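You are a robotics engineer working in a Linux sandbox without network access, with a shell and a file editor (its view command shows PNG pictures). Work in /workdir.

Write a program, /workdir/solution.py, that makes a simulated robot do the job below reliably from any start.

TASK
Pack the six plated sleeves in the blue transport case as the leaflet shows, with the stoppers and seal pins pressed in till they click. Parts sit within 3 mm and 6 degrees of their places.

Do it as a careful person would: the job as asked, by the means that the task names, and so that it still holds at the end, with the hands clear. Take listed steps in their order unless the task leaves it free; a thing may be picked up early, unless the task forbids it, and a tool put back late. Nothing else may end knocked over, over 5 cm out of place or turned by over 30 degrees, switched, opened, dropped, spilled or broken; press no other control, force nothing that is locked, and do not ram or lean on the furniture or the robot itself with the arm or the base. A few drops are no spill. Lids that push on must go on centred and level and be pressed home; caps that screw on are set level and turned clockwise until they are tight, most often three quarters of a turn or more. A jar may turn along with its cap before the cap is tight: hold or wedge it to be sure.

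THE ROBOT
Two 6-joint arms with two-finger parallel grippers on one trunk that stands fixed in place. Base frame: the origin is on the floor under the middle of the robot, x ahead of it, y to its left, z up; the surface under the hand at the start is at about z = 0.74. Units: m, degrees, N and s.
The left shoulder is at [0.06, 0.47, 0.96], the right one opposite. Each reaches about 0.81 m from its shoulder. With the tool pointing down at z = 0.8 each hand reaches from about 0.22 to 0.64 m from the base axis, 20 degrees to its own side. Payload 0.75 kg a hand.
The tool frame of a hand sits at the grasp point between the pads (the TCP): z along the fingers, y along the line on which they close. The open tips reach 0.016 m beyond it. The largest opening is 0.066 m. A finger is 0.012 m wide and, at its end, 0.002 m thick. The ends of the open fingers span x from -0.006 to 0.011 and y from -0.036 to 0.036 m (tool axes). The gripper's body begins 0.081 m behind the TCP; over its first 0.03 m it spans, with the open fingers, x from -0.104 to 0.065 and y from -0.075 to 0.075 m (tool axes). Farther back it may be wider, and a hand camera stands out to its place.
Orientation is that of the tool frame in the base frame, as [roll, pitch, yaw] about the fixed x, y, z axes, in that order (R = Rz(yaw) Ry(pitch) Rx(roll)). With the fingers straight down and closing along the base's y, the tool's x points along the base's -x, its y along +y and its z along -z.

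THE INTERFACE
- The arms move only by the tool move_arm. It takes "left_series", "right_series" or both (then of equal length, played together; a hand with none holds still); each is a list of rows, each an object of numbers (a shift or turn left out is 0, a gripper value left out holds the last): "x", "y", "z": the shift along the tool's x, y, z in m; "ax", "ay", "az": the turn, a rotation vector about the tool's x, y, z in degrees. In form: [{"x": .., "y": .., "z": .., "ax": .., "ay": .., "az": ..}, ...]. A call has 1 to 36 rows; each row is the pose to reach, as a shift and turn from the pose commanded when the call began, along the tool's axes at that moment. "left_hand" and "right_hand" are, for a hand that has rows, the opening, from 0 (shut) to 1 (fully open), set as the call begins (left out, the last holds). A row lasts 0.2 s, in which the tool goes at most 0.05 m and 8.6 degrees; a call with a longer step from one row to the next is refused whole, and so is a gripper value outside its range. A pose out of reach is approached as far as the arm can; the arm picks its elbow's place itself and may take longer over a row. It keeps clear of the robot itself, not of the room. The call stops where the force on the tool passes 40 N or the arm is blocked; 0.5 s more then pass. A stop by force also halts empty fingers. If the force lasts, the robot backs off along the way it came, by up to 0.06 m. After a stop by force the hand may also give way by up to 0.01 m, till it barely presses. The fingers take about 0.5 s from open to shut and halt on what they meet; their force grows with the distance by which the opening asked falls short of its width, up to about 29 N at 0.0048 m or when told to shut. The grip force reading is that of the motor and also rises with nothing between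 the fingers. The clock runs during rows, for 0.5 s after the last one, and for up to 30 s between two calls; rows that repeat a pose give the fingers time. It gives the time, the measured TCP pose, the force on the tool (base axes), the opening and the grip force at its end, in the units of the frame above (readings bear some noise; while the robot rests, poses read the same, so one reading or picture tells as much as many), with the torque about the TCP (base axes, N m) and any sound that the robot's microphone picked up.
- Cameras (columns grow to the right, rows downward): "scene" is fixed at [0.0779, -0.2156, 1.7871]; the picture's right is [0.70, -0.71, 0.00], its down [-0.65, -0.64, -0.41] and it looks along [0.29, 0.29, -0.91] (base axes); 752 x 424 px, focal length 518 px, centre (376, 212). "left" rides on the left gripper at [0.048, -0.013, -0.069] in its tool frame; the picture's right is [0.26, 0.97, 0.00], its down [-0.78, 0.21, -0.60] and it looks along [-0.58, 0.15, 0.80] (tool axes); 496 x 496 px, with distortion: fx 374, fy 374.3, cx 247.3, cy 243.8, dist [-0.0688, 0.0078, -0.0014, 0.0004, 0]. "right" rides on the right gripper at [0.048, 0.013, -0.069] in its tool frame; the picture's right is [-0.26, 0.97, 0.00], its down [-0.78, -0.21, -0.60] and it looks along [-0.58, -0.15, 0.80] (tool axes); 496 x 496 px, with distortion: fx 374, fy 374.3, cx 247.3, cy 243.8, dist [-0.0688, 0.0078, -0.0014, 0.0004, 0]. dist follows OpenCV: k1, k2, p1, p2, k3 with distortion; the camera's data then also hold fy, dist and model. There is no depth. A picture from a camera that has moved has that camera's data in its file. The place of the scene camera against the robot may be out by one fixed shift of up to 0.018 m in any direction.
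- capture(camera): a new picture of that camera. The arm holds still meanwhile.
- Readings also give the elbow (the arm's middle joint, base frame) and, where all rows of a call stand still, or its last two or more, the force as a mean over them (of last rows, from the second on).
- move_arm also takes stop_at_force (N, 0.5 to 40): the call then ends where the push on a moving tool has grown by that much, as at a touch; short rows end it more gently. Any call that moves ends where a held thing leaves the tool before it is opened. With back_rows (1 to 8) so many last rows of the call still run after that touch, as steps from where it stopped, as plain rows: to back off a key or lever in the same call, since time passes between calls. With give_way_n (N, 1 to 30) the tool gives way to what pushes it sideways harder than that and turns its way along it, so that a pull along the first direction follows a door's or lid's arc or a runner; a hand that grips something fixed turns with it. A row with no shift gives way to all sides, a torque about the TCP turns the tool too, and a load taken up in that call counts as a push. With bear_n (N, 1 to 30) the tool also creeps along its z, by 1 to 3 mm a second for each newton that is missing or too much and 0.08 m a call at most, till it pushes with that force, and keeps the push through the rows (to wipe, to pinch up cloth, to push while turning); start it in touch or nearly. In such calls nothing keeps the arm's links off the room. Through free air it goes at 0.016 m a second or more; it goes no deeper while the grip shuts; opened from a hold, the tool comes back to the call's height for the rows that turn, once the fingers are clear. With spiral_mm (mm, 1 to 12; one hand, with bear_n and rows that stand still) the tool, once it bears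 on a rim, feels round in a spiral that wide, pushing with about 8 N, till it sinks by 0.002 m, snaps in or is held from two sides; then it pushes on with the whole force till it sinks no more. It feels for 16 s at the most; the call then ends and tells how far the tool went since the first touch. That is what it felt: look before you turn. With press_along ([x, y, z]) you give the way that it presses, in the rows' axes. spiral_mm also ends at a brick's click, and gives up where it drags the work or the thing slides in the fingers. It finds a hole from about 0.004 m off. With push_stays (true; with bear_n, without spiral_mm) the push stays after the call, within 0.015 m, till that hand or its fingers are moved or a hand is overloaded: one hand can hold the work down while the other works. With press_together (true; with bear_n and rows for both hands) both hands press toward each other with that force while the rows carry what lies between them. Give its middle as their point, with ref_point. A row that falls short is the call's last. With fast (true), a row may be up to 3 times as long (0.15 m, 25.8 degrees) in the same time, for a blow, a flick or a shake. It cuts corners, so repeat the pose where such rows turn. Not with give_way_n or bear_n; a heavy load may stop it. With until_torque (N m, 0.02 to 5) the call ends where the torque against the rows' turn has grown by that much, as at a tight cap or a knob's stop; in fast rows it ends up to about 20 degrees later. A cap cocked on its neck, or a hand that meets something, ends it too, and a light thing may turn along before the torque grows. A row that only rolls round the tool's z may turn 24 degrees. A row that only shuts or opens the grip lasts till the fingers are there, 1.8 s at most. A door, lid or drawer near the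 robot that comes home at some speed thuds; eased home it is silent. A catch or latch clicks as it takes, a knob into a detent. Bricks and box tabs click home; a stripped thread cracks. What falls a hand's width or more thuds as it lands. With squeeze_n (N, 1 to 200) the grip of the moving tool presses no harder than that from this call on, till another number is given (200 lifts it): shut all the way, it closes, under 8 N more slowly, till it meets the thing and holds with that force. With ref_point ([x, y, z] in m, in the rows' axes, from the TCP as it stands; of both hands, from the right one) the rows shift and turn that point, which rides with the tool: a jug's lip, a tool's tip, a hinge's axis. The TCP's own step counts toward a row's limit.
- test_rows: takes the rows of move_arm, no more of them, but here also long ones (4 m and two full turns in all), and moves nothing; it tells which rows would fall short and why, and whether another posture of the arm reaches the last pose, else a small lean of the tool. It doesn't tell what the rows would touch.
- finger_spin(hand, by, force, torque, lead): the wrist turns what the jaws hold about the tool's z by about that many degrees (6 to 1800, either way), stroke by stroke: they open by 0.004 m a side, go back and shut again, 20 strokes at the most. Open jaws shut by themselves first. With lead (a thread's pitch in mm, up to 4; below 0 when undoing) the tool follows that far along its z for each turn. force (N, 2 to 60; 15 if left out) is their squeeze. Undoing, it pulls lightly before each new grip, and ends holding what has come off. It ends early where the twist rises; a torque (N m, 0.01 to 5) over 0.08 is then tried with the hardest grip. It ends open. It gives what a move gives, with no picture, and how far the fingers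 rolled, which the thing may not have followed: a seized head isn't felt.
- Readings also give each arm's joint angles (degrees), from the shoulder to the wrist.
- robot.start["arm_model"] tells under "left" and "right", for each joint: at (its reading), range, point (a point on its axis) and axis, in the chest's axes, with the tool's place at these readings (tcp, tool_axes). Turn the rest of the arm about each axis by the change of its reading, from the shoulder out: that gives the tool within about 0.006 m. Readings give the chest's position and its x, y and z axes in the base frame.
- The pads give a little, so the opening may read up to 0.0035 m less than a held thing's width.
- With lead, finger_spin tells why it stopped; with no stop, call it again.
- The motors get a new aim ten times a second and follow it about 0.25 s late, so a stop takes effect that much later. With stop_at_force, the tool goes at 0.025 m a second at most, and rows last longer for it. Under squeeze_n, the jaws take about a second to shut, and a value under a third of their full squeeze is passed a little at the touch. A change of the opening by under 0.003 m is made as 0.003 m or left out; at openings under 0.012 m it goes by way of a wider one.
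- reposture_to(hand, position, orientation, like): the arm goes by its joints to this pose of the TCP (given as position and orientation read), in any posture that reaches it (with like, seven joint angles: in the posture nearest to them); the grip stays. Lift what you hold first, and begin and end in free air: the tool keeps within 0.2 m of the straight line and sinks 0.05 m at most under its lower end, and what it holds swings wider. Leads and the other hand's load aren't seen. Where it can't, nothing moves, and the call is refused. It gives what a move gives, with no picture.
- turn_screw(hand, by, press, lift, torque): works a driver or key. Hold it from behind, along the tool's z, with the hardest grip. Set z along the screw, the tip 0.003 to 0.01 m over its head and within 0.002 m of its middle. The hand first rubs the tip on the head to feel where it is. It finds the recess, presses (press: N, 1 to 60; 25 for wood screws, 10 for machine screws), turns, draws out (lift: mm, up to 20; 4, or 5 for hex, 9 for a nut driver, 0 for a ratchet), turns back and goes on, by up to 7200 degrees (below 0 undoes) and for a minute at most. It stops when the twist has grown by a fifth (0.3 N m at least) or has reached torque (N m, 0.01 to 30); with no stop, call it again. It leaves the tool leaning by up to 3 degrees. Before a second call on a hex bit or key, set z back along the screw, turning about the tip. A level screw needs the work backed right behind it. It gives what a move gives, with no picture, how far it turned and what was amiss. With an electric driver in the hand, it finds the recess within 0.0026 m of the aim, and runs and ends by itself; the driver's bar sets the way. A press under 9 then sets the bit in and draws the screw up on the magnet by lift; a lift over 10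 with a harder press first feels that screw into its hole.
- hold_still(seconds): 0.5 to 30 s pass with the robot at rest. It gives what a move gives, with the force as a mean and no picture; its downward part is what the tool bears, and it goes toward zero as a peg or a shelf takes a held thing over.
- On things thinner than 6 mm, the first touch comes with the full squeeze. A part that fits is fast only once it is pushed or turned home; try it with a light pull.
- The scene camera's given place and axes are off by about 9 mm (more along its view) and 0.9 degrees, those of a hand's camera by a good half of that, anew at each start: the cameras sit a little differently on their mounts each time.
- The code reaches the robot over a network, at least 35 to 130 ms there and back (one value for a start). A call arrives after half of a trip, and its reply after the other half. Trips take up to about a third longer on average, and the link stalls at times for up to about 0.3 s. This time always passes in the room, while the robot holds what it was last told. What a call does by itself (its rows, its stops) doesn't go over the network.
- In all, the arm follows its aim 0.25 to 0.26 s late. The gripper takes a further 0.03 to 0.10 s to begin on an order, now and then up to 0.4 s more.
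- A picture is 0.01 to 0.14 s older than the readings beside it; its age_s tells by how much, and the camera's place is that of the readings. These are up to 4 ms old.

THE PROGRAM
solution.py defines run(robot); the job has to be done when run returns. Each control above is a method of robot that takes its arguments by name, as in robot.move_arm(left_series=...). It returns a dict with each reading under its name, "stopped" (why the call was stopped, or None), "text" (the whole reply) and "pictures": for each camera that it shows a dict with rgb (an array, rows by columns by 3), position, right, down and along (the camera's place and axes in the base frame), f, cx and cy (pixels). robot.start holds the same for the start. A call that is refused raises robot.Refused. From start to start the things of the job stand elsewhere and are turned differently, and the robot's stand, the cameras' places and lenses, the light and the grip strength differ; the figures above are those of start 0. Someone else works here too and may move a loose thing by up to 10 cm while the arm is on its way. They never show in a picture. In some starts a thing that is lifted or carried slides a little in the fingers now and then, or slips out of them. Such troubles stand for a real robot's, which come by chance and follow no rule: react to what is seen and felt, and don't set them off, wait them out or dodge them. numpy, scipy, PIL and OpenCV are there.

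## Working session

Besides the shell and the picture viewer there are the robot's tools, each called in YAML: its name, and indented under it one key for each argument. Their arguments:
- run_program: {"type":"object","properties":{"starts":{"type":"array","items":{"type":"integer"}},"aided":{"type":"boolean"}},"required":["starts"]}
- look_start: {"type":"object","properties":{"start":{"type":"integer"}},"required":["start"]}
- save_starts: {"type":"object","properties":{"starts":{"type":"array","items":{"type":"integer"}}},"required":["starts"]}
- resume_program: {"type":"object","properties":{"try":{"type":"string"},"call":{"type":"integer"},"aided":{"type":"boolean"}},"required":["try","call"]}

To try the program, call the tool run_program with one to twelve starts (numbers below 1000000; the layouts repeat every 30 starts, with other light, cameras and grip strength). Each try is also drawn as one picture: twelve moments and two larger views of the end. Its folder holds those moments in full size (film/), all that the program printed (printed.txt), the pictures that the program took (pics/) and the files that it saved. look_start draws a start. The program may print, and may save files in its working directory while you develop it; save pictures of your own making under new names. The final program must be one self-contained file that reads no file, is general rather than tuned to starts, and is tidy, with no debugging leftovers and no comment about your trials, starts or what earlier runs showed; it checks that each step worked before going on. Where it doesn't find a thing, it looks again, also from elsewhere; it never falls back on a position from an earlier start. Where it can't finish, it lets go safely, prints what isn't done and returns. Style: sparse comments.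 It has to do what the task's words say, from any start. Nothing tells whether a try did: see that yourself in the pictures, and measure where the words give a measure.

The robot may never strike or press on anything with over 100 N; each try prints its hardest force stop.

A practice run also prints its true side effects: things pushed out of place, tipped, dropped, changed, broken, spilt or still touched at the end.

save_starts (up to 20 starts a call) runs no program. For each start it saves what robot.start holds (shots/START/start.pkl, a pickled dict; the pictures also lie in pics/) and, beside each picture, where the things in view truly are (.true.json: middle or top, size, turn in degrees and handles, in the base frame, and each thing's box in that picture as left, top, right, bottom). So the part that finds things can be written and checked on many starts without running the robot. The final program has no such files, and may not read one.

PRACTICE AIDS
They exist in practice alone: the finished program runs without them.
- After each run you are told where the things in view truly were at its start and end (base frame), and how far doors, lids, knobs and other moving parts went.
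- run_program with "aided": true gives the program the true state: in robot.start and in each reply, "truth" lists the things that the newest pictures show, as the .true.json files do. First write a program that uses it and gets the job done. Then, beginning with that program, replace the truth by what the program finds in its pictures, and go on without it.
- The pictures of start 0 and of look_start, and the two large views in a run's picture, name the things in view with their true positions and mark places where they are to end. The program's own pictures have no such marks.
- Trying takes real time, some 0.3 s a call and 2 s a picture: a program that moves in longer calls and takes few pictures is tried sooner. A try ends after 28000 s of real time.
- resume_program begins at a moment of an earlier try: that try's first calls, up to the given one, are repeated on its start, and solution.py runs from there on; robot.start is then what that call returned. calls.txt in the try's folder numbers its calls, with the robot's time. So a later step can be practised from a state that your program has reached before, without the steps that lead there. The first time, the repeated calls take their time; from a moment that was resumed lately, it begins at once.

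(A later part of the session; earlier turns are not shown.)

run_program:
  starts: [178,152,153,154,155,156,157,158]

```text
start 178: the program ran to its end; ended at 2188 s after 1109 calls; force stops 0; side effects: none; picture: runs/054_start178/film.png
truly, at the start (base frame, m): transport case middle [0.5, -0.22, 0.76], turned -90.0 degrees; long divider middle [0.61, 0.052, 0.765], turned -86.0 degrees; short divider middle [0.54, 0.047, 0.765], turned -86.0 degrees; short divider middle [0.575, 0.049, 0.765], turned -86.0 degrees; plated sleeve middle [0.634, -0.241, 0.769], turned -148.0 degrees; plated sleeve middle [0.413, 0.029, 0.769], turned 132.0 degrees; plated sleeve middle [0.329, -0.101, 0.769], turned 125.0 degrees; plated sleeve middle [0.592, -0.097, 0.769], turned -115.0 degrees; plated sleeve middle [0.365, 0.13, 0.769], turned -48.0 degrees; plated sleeve middle [0.325, 0.214, 0.769], turned -7.0 degrees; clear hood middle [0.486, -0.519, 0.784], turned -58.0 degrees; green stopper middle [0.64, -0.36, 0.753], turned -141.0 degrees; green stopper middle [0.378, -0.296, 0.753], turned -3.0 degrees; green stopper middle [0.271, -0.282, 0.753], turned -169.0 degrees; green stopper middle [0.33, -0.445, 0.753], turned -68.0 degrees; green stopper middle [0.645, -0.301, 0.753], turned -21.0 degrees
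truly, at the end (base frame, m): transport case middle [0.443, 0.177, 0.76], turned -74.0 degrees; long divider middle [0.443, 0.177, 0.761], turned -74.0 degrees; short divider middle [0.449, 0.155, 0.761], turned 16.0 degrees; short divider middle [0.436, 0.199, 0.761], turned 16.0 degrees; plated sleeve middle [0.409, 0.215, 0.773], turned -72.0 degrees; plated sleeve middle [0.433, 0.128, 0.773], turned 138.0 degrees; plated sleeve middle [0.422, 0.172, 0.773], turned 156.0 degrees; plated sleeve middle [0.477, 0.139, 0.773], turned -72.0 degrees; plated sleeve middle [0.465, 0.183, 0.773], turned 22.0 degrees; plated sleeve middle [0.453, 0.227, 0.773], turned 4.0 degrees; clear hood middle [0.444, 0.177, 0.804], turned 106.0 degrees; green stopper middle [0.422, 0.172, 0.805], turned -80.0 degrees; green stopper middle [0.453, 0.227, 0.805], turned 23.0 degrees; green stopper middle [0.465, 0.183, 0.805], turned 116.0 degrees; green stopper middle [0.477, 0.139, 0.805], turned -85.0 degrees; green stopper middle [0.409, 0.215, 0.805], turned 54.0 degrees
Recovering: the sleeve slipped from the hand.
The case is packed and sealed.

start 152: the program ran to its end; ended at 1862 s after 933 calls; force stops 0; side effects: none; picture: runs/054_start152/film.png
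truly, at the start (base frame, m): transport case middle [0.506, 0.115, 0.76], turned -39.0 degrees; long divider middle [0.6, 0.33, 0.765], turned -90.0 degrees; short divider middle [0.53, 0.33, 0.765], turned -90.0 degrees; short divider middle [0.565, 0.33, 0.765], turned -90.0 degrees; plated sleeve middle [0.385, 0.364, 0.769], turned -162.0 degrees; plated sleeve middle [0.477, 0.447, 0.769], turned 125.0 degrees; plated sleeve middle [0.462, 0.339, 0.769], turned -37.0 degrees; plated sleeve middle [0.653, 0.285, 0.769], turned -134.0 degrees; plated sleeve middle [0.394, 0.268, 0.769], turned 170.0 degrees; plated sleeve middle [0.302, 0.196, 0.769], turned -127.0 degrees; clear hood middle [0.613, -0.231, 0.784], turned -128.0 degrees; green stopper middle [0.621, -0.038, 0.753], turned 11.0 degrees; green stopper middle [0.404, -0.092, 0.753], turned 174.0 degrees; green stopper middle [0.369, -0.04, 0.753], turned 158.0 degrees; green stopper middle [0.546, -0.072, 0.753], turned -157.0 degrees; green stopper middle [0.659, 0.077, 0.753], turned 29.0 degrees
truly, at the end (base frame, m): transport case middle [0.449, 0.096, 0.76], turned -75.0 degrees; long divider middle [0.449, 0.096, 0.761], turned -75.0 degrees; short divider middle [0.444, 0.118, 0.761], turned 15.0 degrees; short divider middle [0.455, 0.075, 0.761], turned 15.0 degrees; plated sleeve middle [0.429, 0.091, 0.773], turned 175.0 degrees; plated sleeve middle [0.46, 0.146, 0.773], turned 106.0 degrees; plated sleeve middle [0.416, 0.133, 0.773], turned -62.0 degrees; plated sleeve middle [0.482, 0.058, 0.773], turned 136.0 degrees; plated sleeve middle [0.438, 0.047, 0.773], turned 153.0 degrees; plated sleeve middle [0.471, 0.101, 0.773], turned -100.0 degrees; clear hood middle [0.45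, 0.096, 0.804], turned -75.0 degrees; green stopper middle [0.471, 0.101, 0.805], turned 50.0 degrees; green stopper middle [0.482, 0.058, 0.805], turned 179.0 degrees; green stopper middle [0.429, 0.091, 0.805], turned 170.0 degrees; green stopper middle [0.438, 0.047, 0.805], turned -145.0 degrees; green stopper middle [0.46, 0.146, 0.805], turned -52.0 degrees
Recovering: the short divider does not slide in.
Recovering: lost sight of the sleeve.
The case is packed and sealed.

start 153: the program ran to its end; ended at 1652 s after 852 calls; force stops 0; side effects: none; picture: runs/054_start153/film.png
truly, at the start (base frame, m): transport case middle [0.556, 0.004, 0.76], turned 85.0 degrees; long divider middle [0.629, 0.224, 0.765], turned -90.0 degrees; short divider middle [0.559, 0.224, 0.765], turned -90.0 degrees; short divider middle [0.594, 0.224, 0.765], turned -90.0 degrees; plated sleeve middle [0.418, 0.354, 0.769], turned -48.0 degrees; plated sleeve middle [0.484, 0.393, 0.769], turned 42.0 degrees; plated sleeve middle [0.337, 0.264, 0.769], turned 115.0 degrees; plated sleeve middle [0.437, 0.092, 0.769], turned 10.0 degrees; plated sleeve middle [0.444, 0.271, 0.769], turned 144.0 degrees; plated sleeve middle [0.391, 0.167, 0.769], turned -166.0 degrees; clear hood middle [0.646, -0.305, 0.784], turned 159.0 degrees; green stopper middle [0.336, 0.177, 0.753], turned 109.0 degrees; green stopper middle [0.568, -0.158, 0.753], turned -133.0 degrees; green stopper middle [0.468, -0.144, 0.753], turned 111.0 degrees; green stopper middle [0.368, -0.153, 0.753], turned 147.0 degrees; green stopper middle [0.473, -0.252, 0.753], turned 157.0 degrees
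truly, at the end (base frame, m): transport case middle [0.465, -0.017, 0.76], turned 76.0 degrees; long divider middle [0.465, -0.017, 0.761], turned -103.0 degrees; short divider middle [0.47, 0.005, 0.761], turned -14.0 degrees; short divider middle [0.46, -0.039, 0.761], turned -14.0 degrees; plated sleeve middle [0.477, -0.066, 0.773], turned 173.0 degrees; plated sleeve middle [0.432, -0.056, 0.773], turned 25.0 degrees; plated sleeve middle [0.486, -0.024, 0.773], turned -45.0 degrees; plated sleeve middle [0.453, 0.032, 0.773], turned 13.0 degrees; plated sleeve middle [0.497, 0.02, 0.773], turned 165.0 degrees; plated sleeve middle [0.444, -0.012, 0.773], turned 136.0 degrees; clear hood middle [0.465, -0.017, 0.804], turned -104.0 degrees; green stopper middle [0.453, 0.032, 0.805], turned 69.0 degrees; green stopper middle [0.477, -0.066, 0.805], turned -114.0 degrees; green stopper middle [0.486, -0.024, 0.805], turned 59.0 degrees; green stopper middle [0.444, -0.012, 0.805], turned -172.0 degrees; green stopper middle [0.432, -0.056, 0.805], turned 171.0 degrees
The case is packed and sealed.

start 154: the program ran to its end; ended at 1825 s after 900 calls; force stops 0; side effects: none; picture: runs/054_start154/film.png
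truly, at the start (base frame, m): transport case middle [0.512, -0.071, 0.76], turned -168.0 degrees; long divider middle [0.582, 0.214, 0.765], turned -108.0 degrees; short divider middle [0.516, 0.235, 0.765], turned -108.0 degrees; short divider middle [0.549, 0.224, 0.765], turned -108.0 degrees; plated sleeve middle [0.421, 0.183, 0.769], turned -74.0 degrees; plated sleeve middle [0.583, 0.09, 0.769], turned 105.0 degrees; plated sleeve middle [0.342, 0.208, 0.769], turned 20.0 degrees; plated sleeve middle [0.29, -0.02, 0.769], turned 78.0 degrees; plated sleeve middle [0.407, 0.125, 0.769], turned -18.0 degrees; plated sleeve middle [0.381, 0.279, 0.769], turned 103.0 degrees; clear hood middle [0.669, -0.318, 0.784], turned 25.0 degrees; green stopper middle [0.357, -0.129, 0.753], turned -84.0 degrees; green stopper middle [0.379, -0.27, 0.753], turned 117.0 degrees; green stopper middle [0.497, -0.228, 0.753], turned -51.0 degrees; green stopper middle [0.394, -0.2, 0.753], turned -5.0 degrees; green stopper middle [0.573, -0.192, 0.753], turned -86.0 degrees
truly, at the end (base frame, m): transport case middle [0.447, 0.014, 0.76], turned -91.0 degrees; long divider middle [0.447, 0.014, 0.761], turned -91.0 degrees; short divider middle [0.447, 0.036, 0.761], turned -1.0 degrees; short divider middle [0.446, -0.008, 0.761], turned -1.0 degrees; plated sleeve middle [0.47, 0.059, 0.773], turned -59.0 degrees; plated sleeve middle [0.424, -0.031, 0.773], turned 72.0 degrees; plated sleeve middle [0.469, 0.013, 0.773], turned 4.0 degrees; plated sleeve middle [0.425, 0.059, 0.773], turned 94.0 degrees; plated sleeve middle [0.425, 0.014, 0.773], turned -20.0 degrees; plated sleeve middle [0.468, -0.031, 0.773], turned 25.0 degrees; clear hood middle [0.448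, 0.015, 0.804], turned 89.0 degrees; green stopper middle [0.425, 0.059, 0.805], turned -96.0 degrees; green stopper middle [0.425, 0.014, 0.805], turned -121.0 degrees; green stopper middle [0.47, 0.059, 0.805], turned 17.0 degrees; green stopper middle [0.424, -0.031, 0.805], turned -36.0 degrees; green stopper middle [0.469, 0.013, 0.805], turned -91.0 degrees
The case is packed and sealed.

start 155: the program ran to its end; ended at 1610 s after 840 calls; force stops 0; side effects: none; picture: runs/054_start155/film.png
truly, at the start (base frame, m): transport case middle [0.545, 0.001, 0.76], turned 88.0 degrees; long divider middle [0.582, 0.306, 0.765], turned -96.0 degrees; short divider middle [0.513, 0.313, 0.765], turned -96.0 degrees; short divider middle [0.548, 0.309, 0.765], turned -96.0 degrees; plated sleeve middle [0.407, 0.173, 0.769], turned -162.0 degrees; plated sleeve middle [0.566, 0.447, 0.769], turned 8.0 degrees; plated sleeve middle [0.307, 0.354, 0.769], turned 99.0 degrees; plated sleeve middle [0.608, 0.168, 0.769], turned 10.0 degrees; plated sleeve middle [0.474, 0.164, 0.769], turned 74.0 degrees; plated sleeve middle [0.29, 0.165, 0.769], turned 174.0 degrees; clear hood middle [0.57, -0.24, 0.784], turned -90.0 degrees; green stopper middle [0.352, -0.206, 0.753], turned 113.0 degrees; green stopper middle [0.293, -0.187, 0.753], turned -22.0 degrees; green stopper middle [0.388, -0.062, 0.753], turned -80.0 degrees; green stopper middle [0.31, -0.3, 0.753], turned -116.0 degrees; green stopper middle [0.412, 0.084, 0.753], turned 121.0 degrees
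truly, at the end (base frame, m): transport case middle [0.477, 0.037, 0.76], turned 60.0 degrees; long divider middle [0.477, 0.037, 0.761], turned -120.0 degrees; short divider middle [0.466, 0.017, 0.761], turned -30.0 degrees; short divider middle [0.488, 0.056, 0.761], turned -29.0 degrees; plated sleeve middle [0.456, 0.048, 0.773], turned 148.0 degrees; plated sleeve middle [0.479, 0.087, 0.773], turned -28.0 degrees; plated sleeve middle [0.496, 0.026, 0.773], turned -166.0 degrees; plated sleeve middle [0.517, 0.065, 0.773], turned 1.0 degrees; plated sleeve middle [0.435, 0.009, 0.773], turned 65.0 degrees; plated sleeve middle [0.473, -0.014, 0.773], turned -87.0 degrees; clear hood middle [0.477, 0.037, 0.804], turned -120.0 degrees; green stopper middle [0.456, 0.048, 0.805], turned 16.0 degrees; green stopper middle [0.496, 0.026, 0.805], turned -135.0 degrees; green stopper middle [0.435, 0.009, 0.805], turned -92.0 degrees; green stopper middle [0.517, 0.065, 0.805], turned 90.0 degrees; green stopper middle [0.479, 0.087, 0.805], turned 132.0 degrees
The case is packed and sealed.

start 156: the program ran to its end; ended at 2002 s after 960 calls; force stops 0; side effects: none; picture: runs/054_start156/film.png
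truly, at the start (base frame, m): transport case middle [0.556, 0.001, 0.76], turned -92.0 degrees; long divider middle [0.658, 0.224, 0.765], turned -95.0 degrees; short divider middle [0.588, 0.23, 0.765], turned -95.0 degrees; short divider middle [0.623, 0.227, 0.765], turned -95.0 degrees; plated sleeve middle [0.518, 0.158, 0.769], turned -126.0 degrees; plated sleeve middle [0.648, -0.038, 0.769], turned -18.0 degrees; plated sleeve middle [0.624, 0.343, 0.769], turned -112.0 degrees; plated sleeve middle [0.412, -0.13, 0.769], turned -37.0 degrees; plated sleeve middle [0.342, -0.067, 0.769], turned -168.0 degrees; plated sleeve middle [0.648, 0.102, 0.769], turned -156.0 degrees; clear hood middle [0.542, -0.358, 0.784], turned 117.0 degrees; green stopper middle [0.534, -0.192, 0.753], turned 106.0 degrees; green stopper middle [0.41, -0.318, 0.753], turned 176.0 degrees; green stopper middle [0.33, -0.157, 0.753], turned 161.0 degrees; green stopper middle [0.726, -0.291, 0.753], turned -46.0 degrees; green stopper middle [0.446, 0.153, 0.753], turned -148.0 degrees
truly, at the end (base frame, m): transport case middle [0.537, 0.014, 0.76], turned -91.0 degrees; long divider middle [0.537, 0.014, 0.761], turned -91.0 degrees; short divider middle [0.537, 0.037, 0.761], turned -1.0 degrees; short divider middle [0.537, -0.009, 0.761], turned -1.0 degrees; plated sleeve middle [0.56, 0.058, 0.773], turned -96.0 degrees; plated sleeve middle [0.559, 0.014, 0.773], turned 104.0 degrees; plated sleeve middle [0.516, 0.06, 0.773], turned -136.0 degrees; plated sleeve middle [0.513, -0.03, 0.773], turned -63.0 degrees; plated sleeve middle [0.514, 0.015, 0.773], turned -169.0 degrees; plated sleeve middle [0.559, -0.03, 0.773], turned -154.0 degrees; clear hood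 middle [0.538, 0.015, 0.804], turned -91.0 degrees; green stopper middle [0.513, -0.03, 0.805], turned 147.0 degrees; green stopper middle [0.559, 0.014, 0.805], turned -45.0 degrees; green stopper middle [0.559, -0.03, 0.805], turned 42.0 degrees; green stopper middle [0.56, 0.058, 0.805], turned -26.0 degrees; green stopper middle [0.516, 0.06, 0.805], turned -176.0 degrees
Recovering: the long divider does not slide in.
The case is packed and sealed.

start 157: the program ran to its end; ended at 1706 s after 842 calls; force stops 0; side effects: none; picture: runs/054_start157/film.png
truly, at the start (base frame, m): transport case middle [0.498, 0.08, 0.76], turned 85.0 degrees; long divider middle [0.618, 0.357, 0.765], turned -97.0 degrees; short divider middle [0.548, 0.366, 0.765], turned -97.0 degrees; short divider middle [0.583, 0.361, 0.765], turned -97.0 degrees; plated sleeve middle [0.411, 0.287, 0.769], turned -82.0 degrees; plated sleeve middle [0.603, 0.22, 0.769], turned 131.0 degrees; plated sleeve middle [0.303, 0.322, 0.769], turned 169.0 degrees; plated sleeve middle [0.333, 0.257, 0.769], turned -135.0 degrees; plated sleeve middle [0.476, 0.346, 0.769], turned -146.0 degrees; plated sleeve middle [0.629, 0.492, 0.769], turned 75.0 degrees; clear hood middle [0.615, -0.213, 0.784], turned -52.0 degrees; green stopper middle [0.347, -0.021, 0.753], turned -166.0 degrees; green stopper middle [0.431, -0.248, 0.753], turned -1.0 degrees; green stopper middle [0.462, -0.067, 0.753], turned 79.0 degrees; green stopper middle [0.423, -0.169, 0.753], turned 120.0 degrees; green stopper middle [0.599, 0.084, 0.753], turned 23.0 degrees
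truly, at the end (base frame, m): transport case middle [0.5, 0.078, 0.76], turned 86.0 degrees; long divider middle [0.5, 0.078, 0.761], turned -94.0 degrees; short divider middle [0.502, 0.101, 0.761], turned -4.0 degrees; short divider middle [0.499, 0.056, 0.761], turned -4.0 degrees; plated sleeve middle [0.478, 0.08, 0.773], turned -106.0 degrees; plated sleeve middle [0.474, 0.034, 0.773], turned 94.0 degrees; plated sleeve middle [0.522, 0.076, 0.773], turned -165.0 degrees; plated sleeve middle [0.52, 0.031, 0.773], turned -51.0 degrees; plated sleeve middle [0.48, 0.125, 0.773], turned -172.0 degrees; plated sleeve middle [0.526, 0.121, 0.773], turned 47.0 degrees; clear hood middle [0.5, 0.078, 0.804], turned 86.0 degrees; green stopper middle [0.478, 0.08, 0.805], turned -144.0 degrees; green stopper middle [0.522, 0.076, 0.805], turned 128.0 degrees; green stopper middle [0.474, 0.034, 0.805], turned 107.0 degrees; green stopper middle [0.52, 0.031, 0.805], turned -131.0 degrees; green stopper middle [0.526, 0.121, 0.805], turned 35.0 degrees
Recovering: the sleeve slipped from the hand.
Recovering: the sleeve slipped from the hand.
The case is packed and sealed.

start 158: the program ran to its end; ended at 1726 s after 915 calls; force stops 0; side effects: none; picture: runs/054_start158/film.png
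truly, at the start (base frame, m): transport case middle [0.462, -0.029, 0.76], turned 104.0 degrees; long divider middle [0.609, 0.227, 0.765], turned -82.0 degrees; short divider middle [0.54, 0.217, 0.765], turned -82.0 degrees; short divider middle [0.574, 0.222, 0.765], turned -82.0 degrees; plated sleeve middle [0.574, 0.006, 0.769], turned -73.0 degrees; plated sleeve middle [0.354, 0.391, 0.769], turned 157.0 degrees; plated sleeve middle [0.436, 0.147, 0.769], turned -84.0 degrees; plated sleeve middle [0.412, 0.31, 0.769], turned -164.0 degrees; plated sleeve middle [0.423, 0.241, 0.769], turned -96.0 degrees; plated sleeve middle [0.295, 0.276, 0.769], turned -64.0 degrees; clear hood middle [0.568, -0.297, 0.784], turned -94.0 degrees; green stopper middle [0.4, -0.185, 0.753], turned -101.0 degrees; green stopper middle [0.597, -0.091, 0.753], turned -2.0 degrees; green stopper middle [0.352, -0.11, 0.753], turned -9.0 degrees; green stopper middle [0.293, -0.079, 0.753], turned -28.0 degrees; green stopper middle [0.347, -0.31, 0.753], turned -22.0 degrees
truly, at the end (base frame, m): transport case middle [0.394, 0.058, 0.76], turned 136.0 degrees; long divider middle [0.394, 0.058, 0.761], turned -44.0 degrees; short divider middle [0.378, 0.074, 0.761], turned -134.0 degrees; plated sleeve middle [0.411, 0.011, 0.773], turned -17.0 degrees; plated sleeve middle [0.345, 0.074, 0.773], turned 120.0 degrees; plated sleeve middle [0.409, 0.074, 0.773], turned -94.0 degrees; plated sleeve middle [0.378, 0.106, 0.773], turned 136.0 degrees; plated sleeve middle [0.444, 0.044, 0.773], turned -111.0 degrees; plated sleeve middle [0.378, 0.041, 0.773], turned -114.0 degrees; clear hood middle [0.395, 0.058, 0.804], turned -44.0 degrees; green stopper middle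 [0.378, 0.041, 0.805], turned -47.0 degrees; green stopper middle [0.444, 0.044, 0.805], turned 21.0 degrees; green stopper middle [0.411, 0.011, 0.805], turned 22.0 degrees; green stopper middle [0.345, 0.074, 0.805], turned 4.0 degrees; green stopper middle [0.409, 0.074, 0.805], turned 117.0 degrees; green stopper middle [0.378, 0.106, 0.805], turned 46.0 degrees
The case is packed and sealed.
```

```bash
cd /workdir; cat ends.py; python3 ends.py 54; for s in 178 152 153 154 155 156 157 158; do ls runs/054_start$s/pics/*.png | sort -t/ -k4 -n | tail -1; done
```

```text
import sys,glob,cv2,numpy as np
# last hand pictures + last film frame of each try in a run
rows=[]
for d in sorted(glob.glob('runs/%03d_start*'%int(sys.argv[1]))):
    im=cv2.imread(sorted(glob.glob(d+'/film/*.png'))[-1])
    b,g,r=[im[...,k].astype(float) for k in range(3)]
    red=(r>1.9*g)&(r>1.9*b)&(r>90); red[:,:int(im.shape[1]*.3)]=0
    green=(g>1.15*r)&(g>1.02*b)&(g>60); green[:,:int(im.shape[1]*.33)]=0
    ys,xs=np.nonzero(green); x,y=(int(np.median(xs)),int(np.median(ys))) if len(xs) else (im.shape[1]//2,im.shape[0]//2)
    h=int(im.shape[1]*.1); c=np.pad(im,((h,h),(h,h),(0,0)))[y:y+2*h,x:x+2*h]
    c=cv2.resize(c,(320,320),interpolation=cv2.INTER_CUBIC); cv2.putText(c,d.split('_')[-1],(4,16),0,.55,(255,255,255),2); rows.append(c)
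while len(rows)%4: rows.append(rows[0]*0)
cv2.imwrite('v/a.png',np.vstack([np.hstack(rows[i:i+4]) for i in range(0,len(rows),4)]))
runs/054_start178/pics/1169_left.png
runs/054_start152/pics/991_left.png
runs/054_start153/pics/906_right.png
runs/054_start154/pics/956_right.png
runs/054_start155/pics/896_left.png
runs/054_start156/pics/1018_left.png
runs/054_start157/pics/897_left.png
runs/054_start158/pics/970_right.png
```

View /workdir/v/a.png

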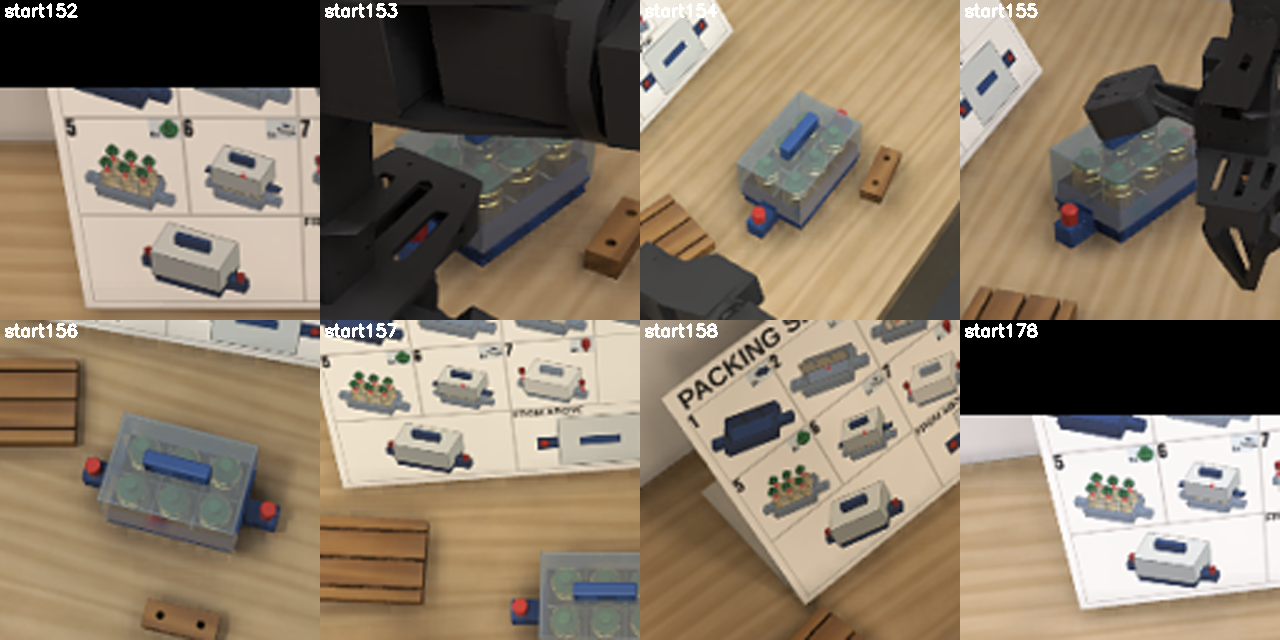

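```bash
cd /workdir; cat > ends2.py <<'E'
import sys,glob,cv2,numpy as np
tiles=[]
for d in sorted(glob.glob('runs/%03d_start*'%int(sys.argv[1]))):
    im=cv2.imread(sorted(glob.glob(d+'/film/*.png'))[-1])
    pics=sorted(glob.glob(d+'/pics/*.png'),key=lambda f:int(f.split('/')[-1].split('_')[0]))
    t=np.hstack([cv2.resize(im,(600,375),interpolation=cv2.INTER_AREA),cv2.resize(cv2.imread(pics[-1]),(375,375),interpolation=cv2.INTER_AREA)])
    cv2.putText(t,d.split('_')[-1],(4,20),0,.7,(0,255,255),2); tiles.append(t)
while len(tiles)%2: tiles.append(tiles[0]*0)
cv2.imwrite('v/a.png',np.vstack([np.hstack(tiles[i:i+2]) for i in range(0,len(tiles),2)]))
E
python3 ends2.py 54; md5sum solution.py
```

```text
f1919c6e4fa93af2b5752d2da11d757c  solution.py
```

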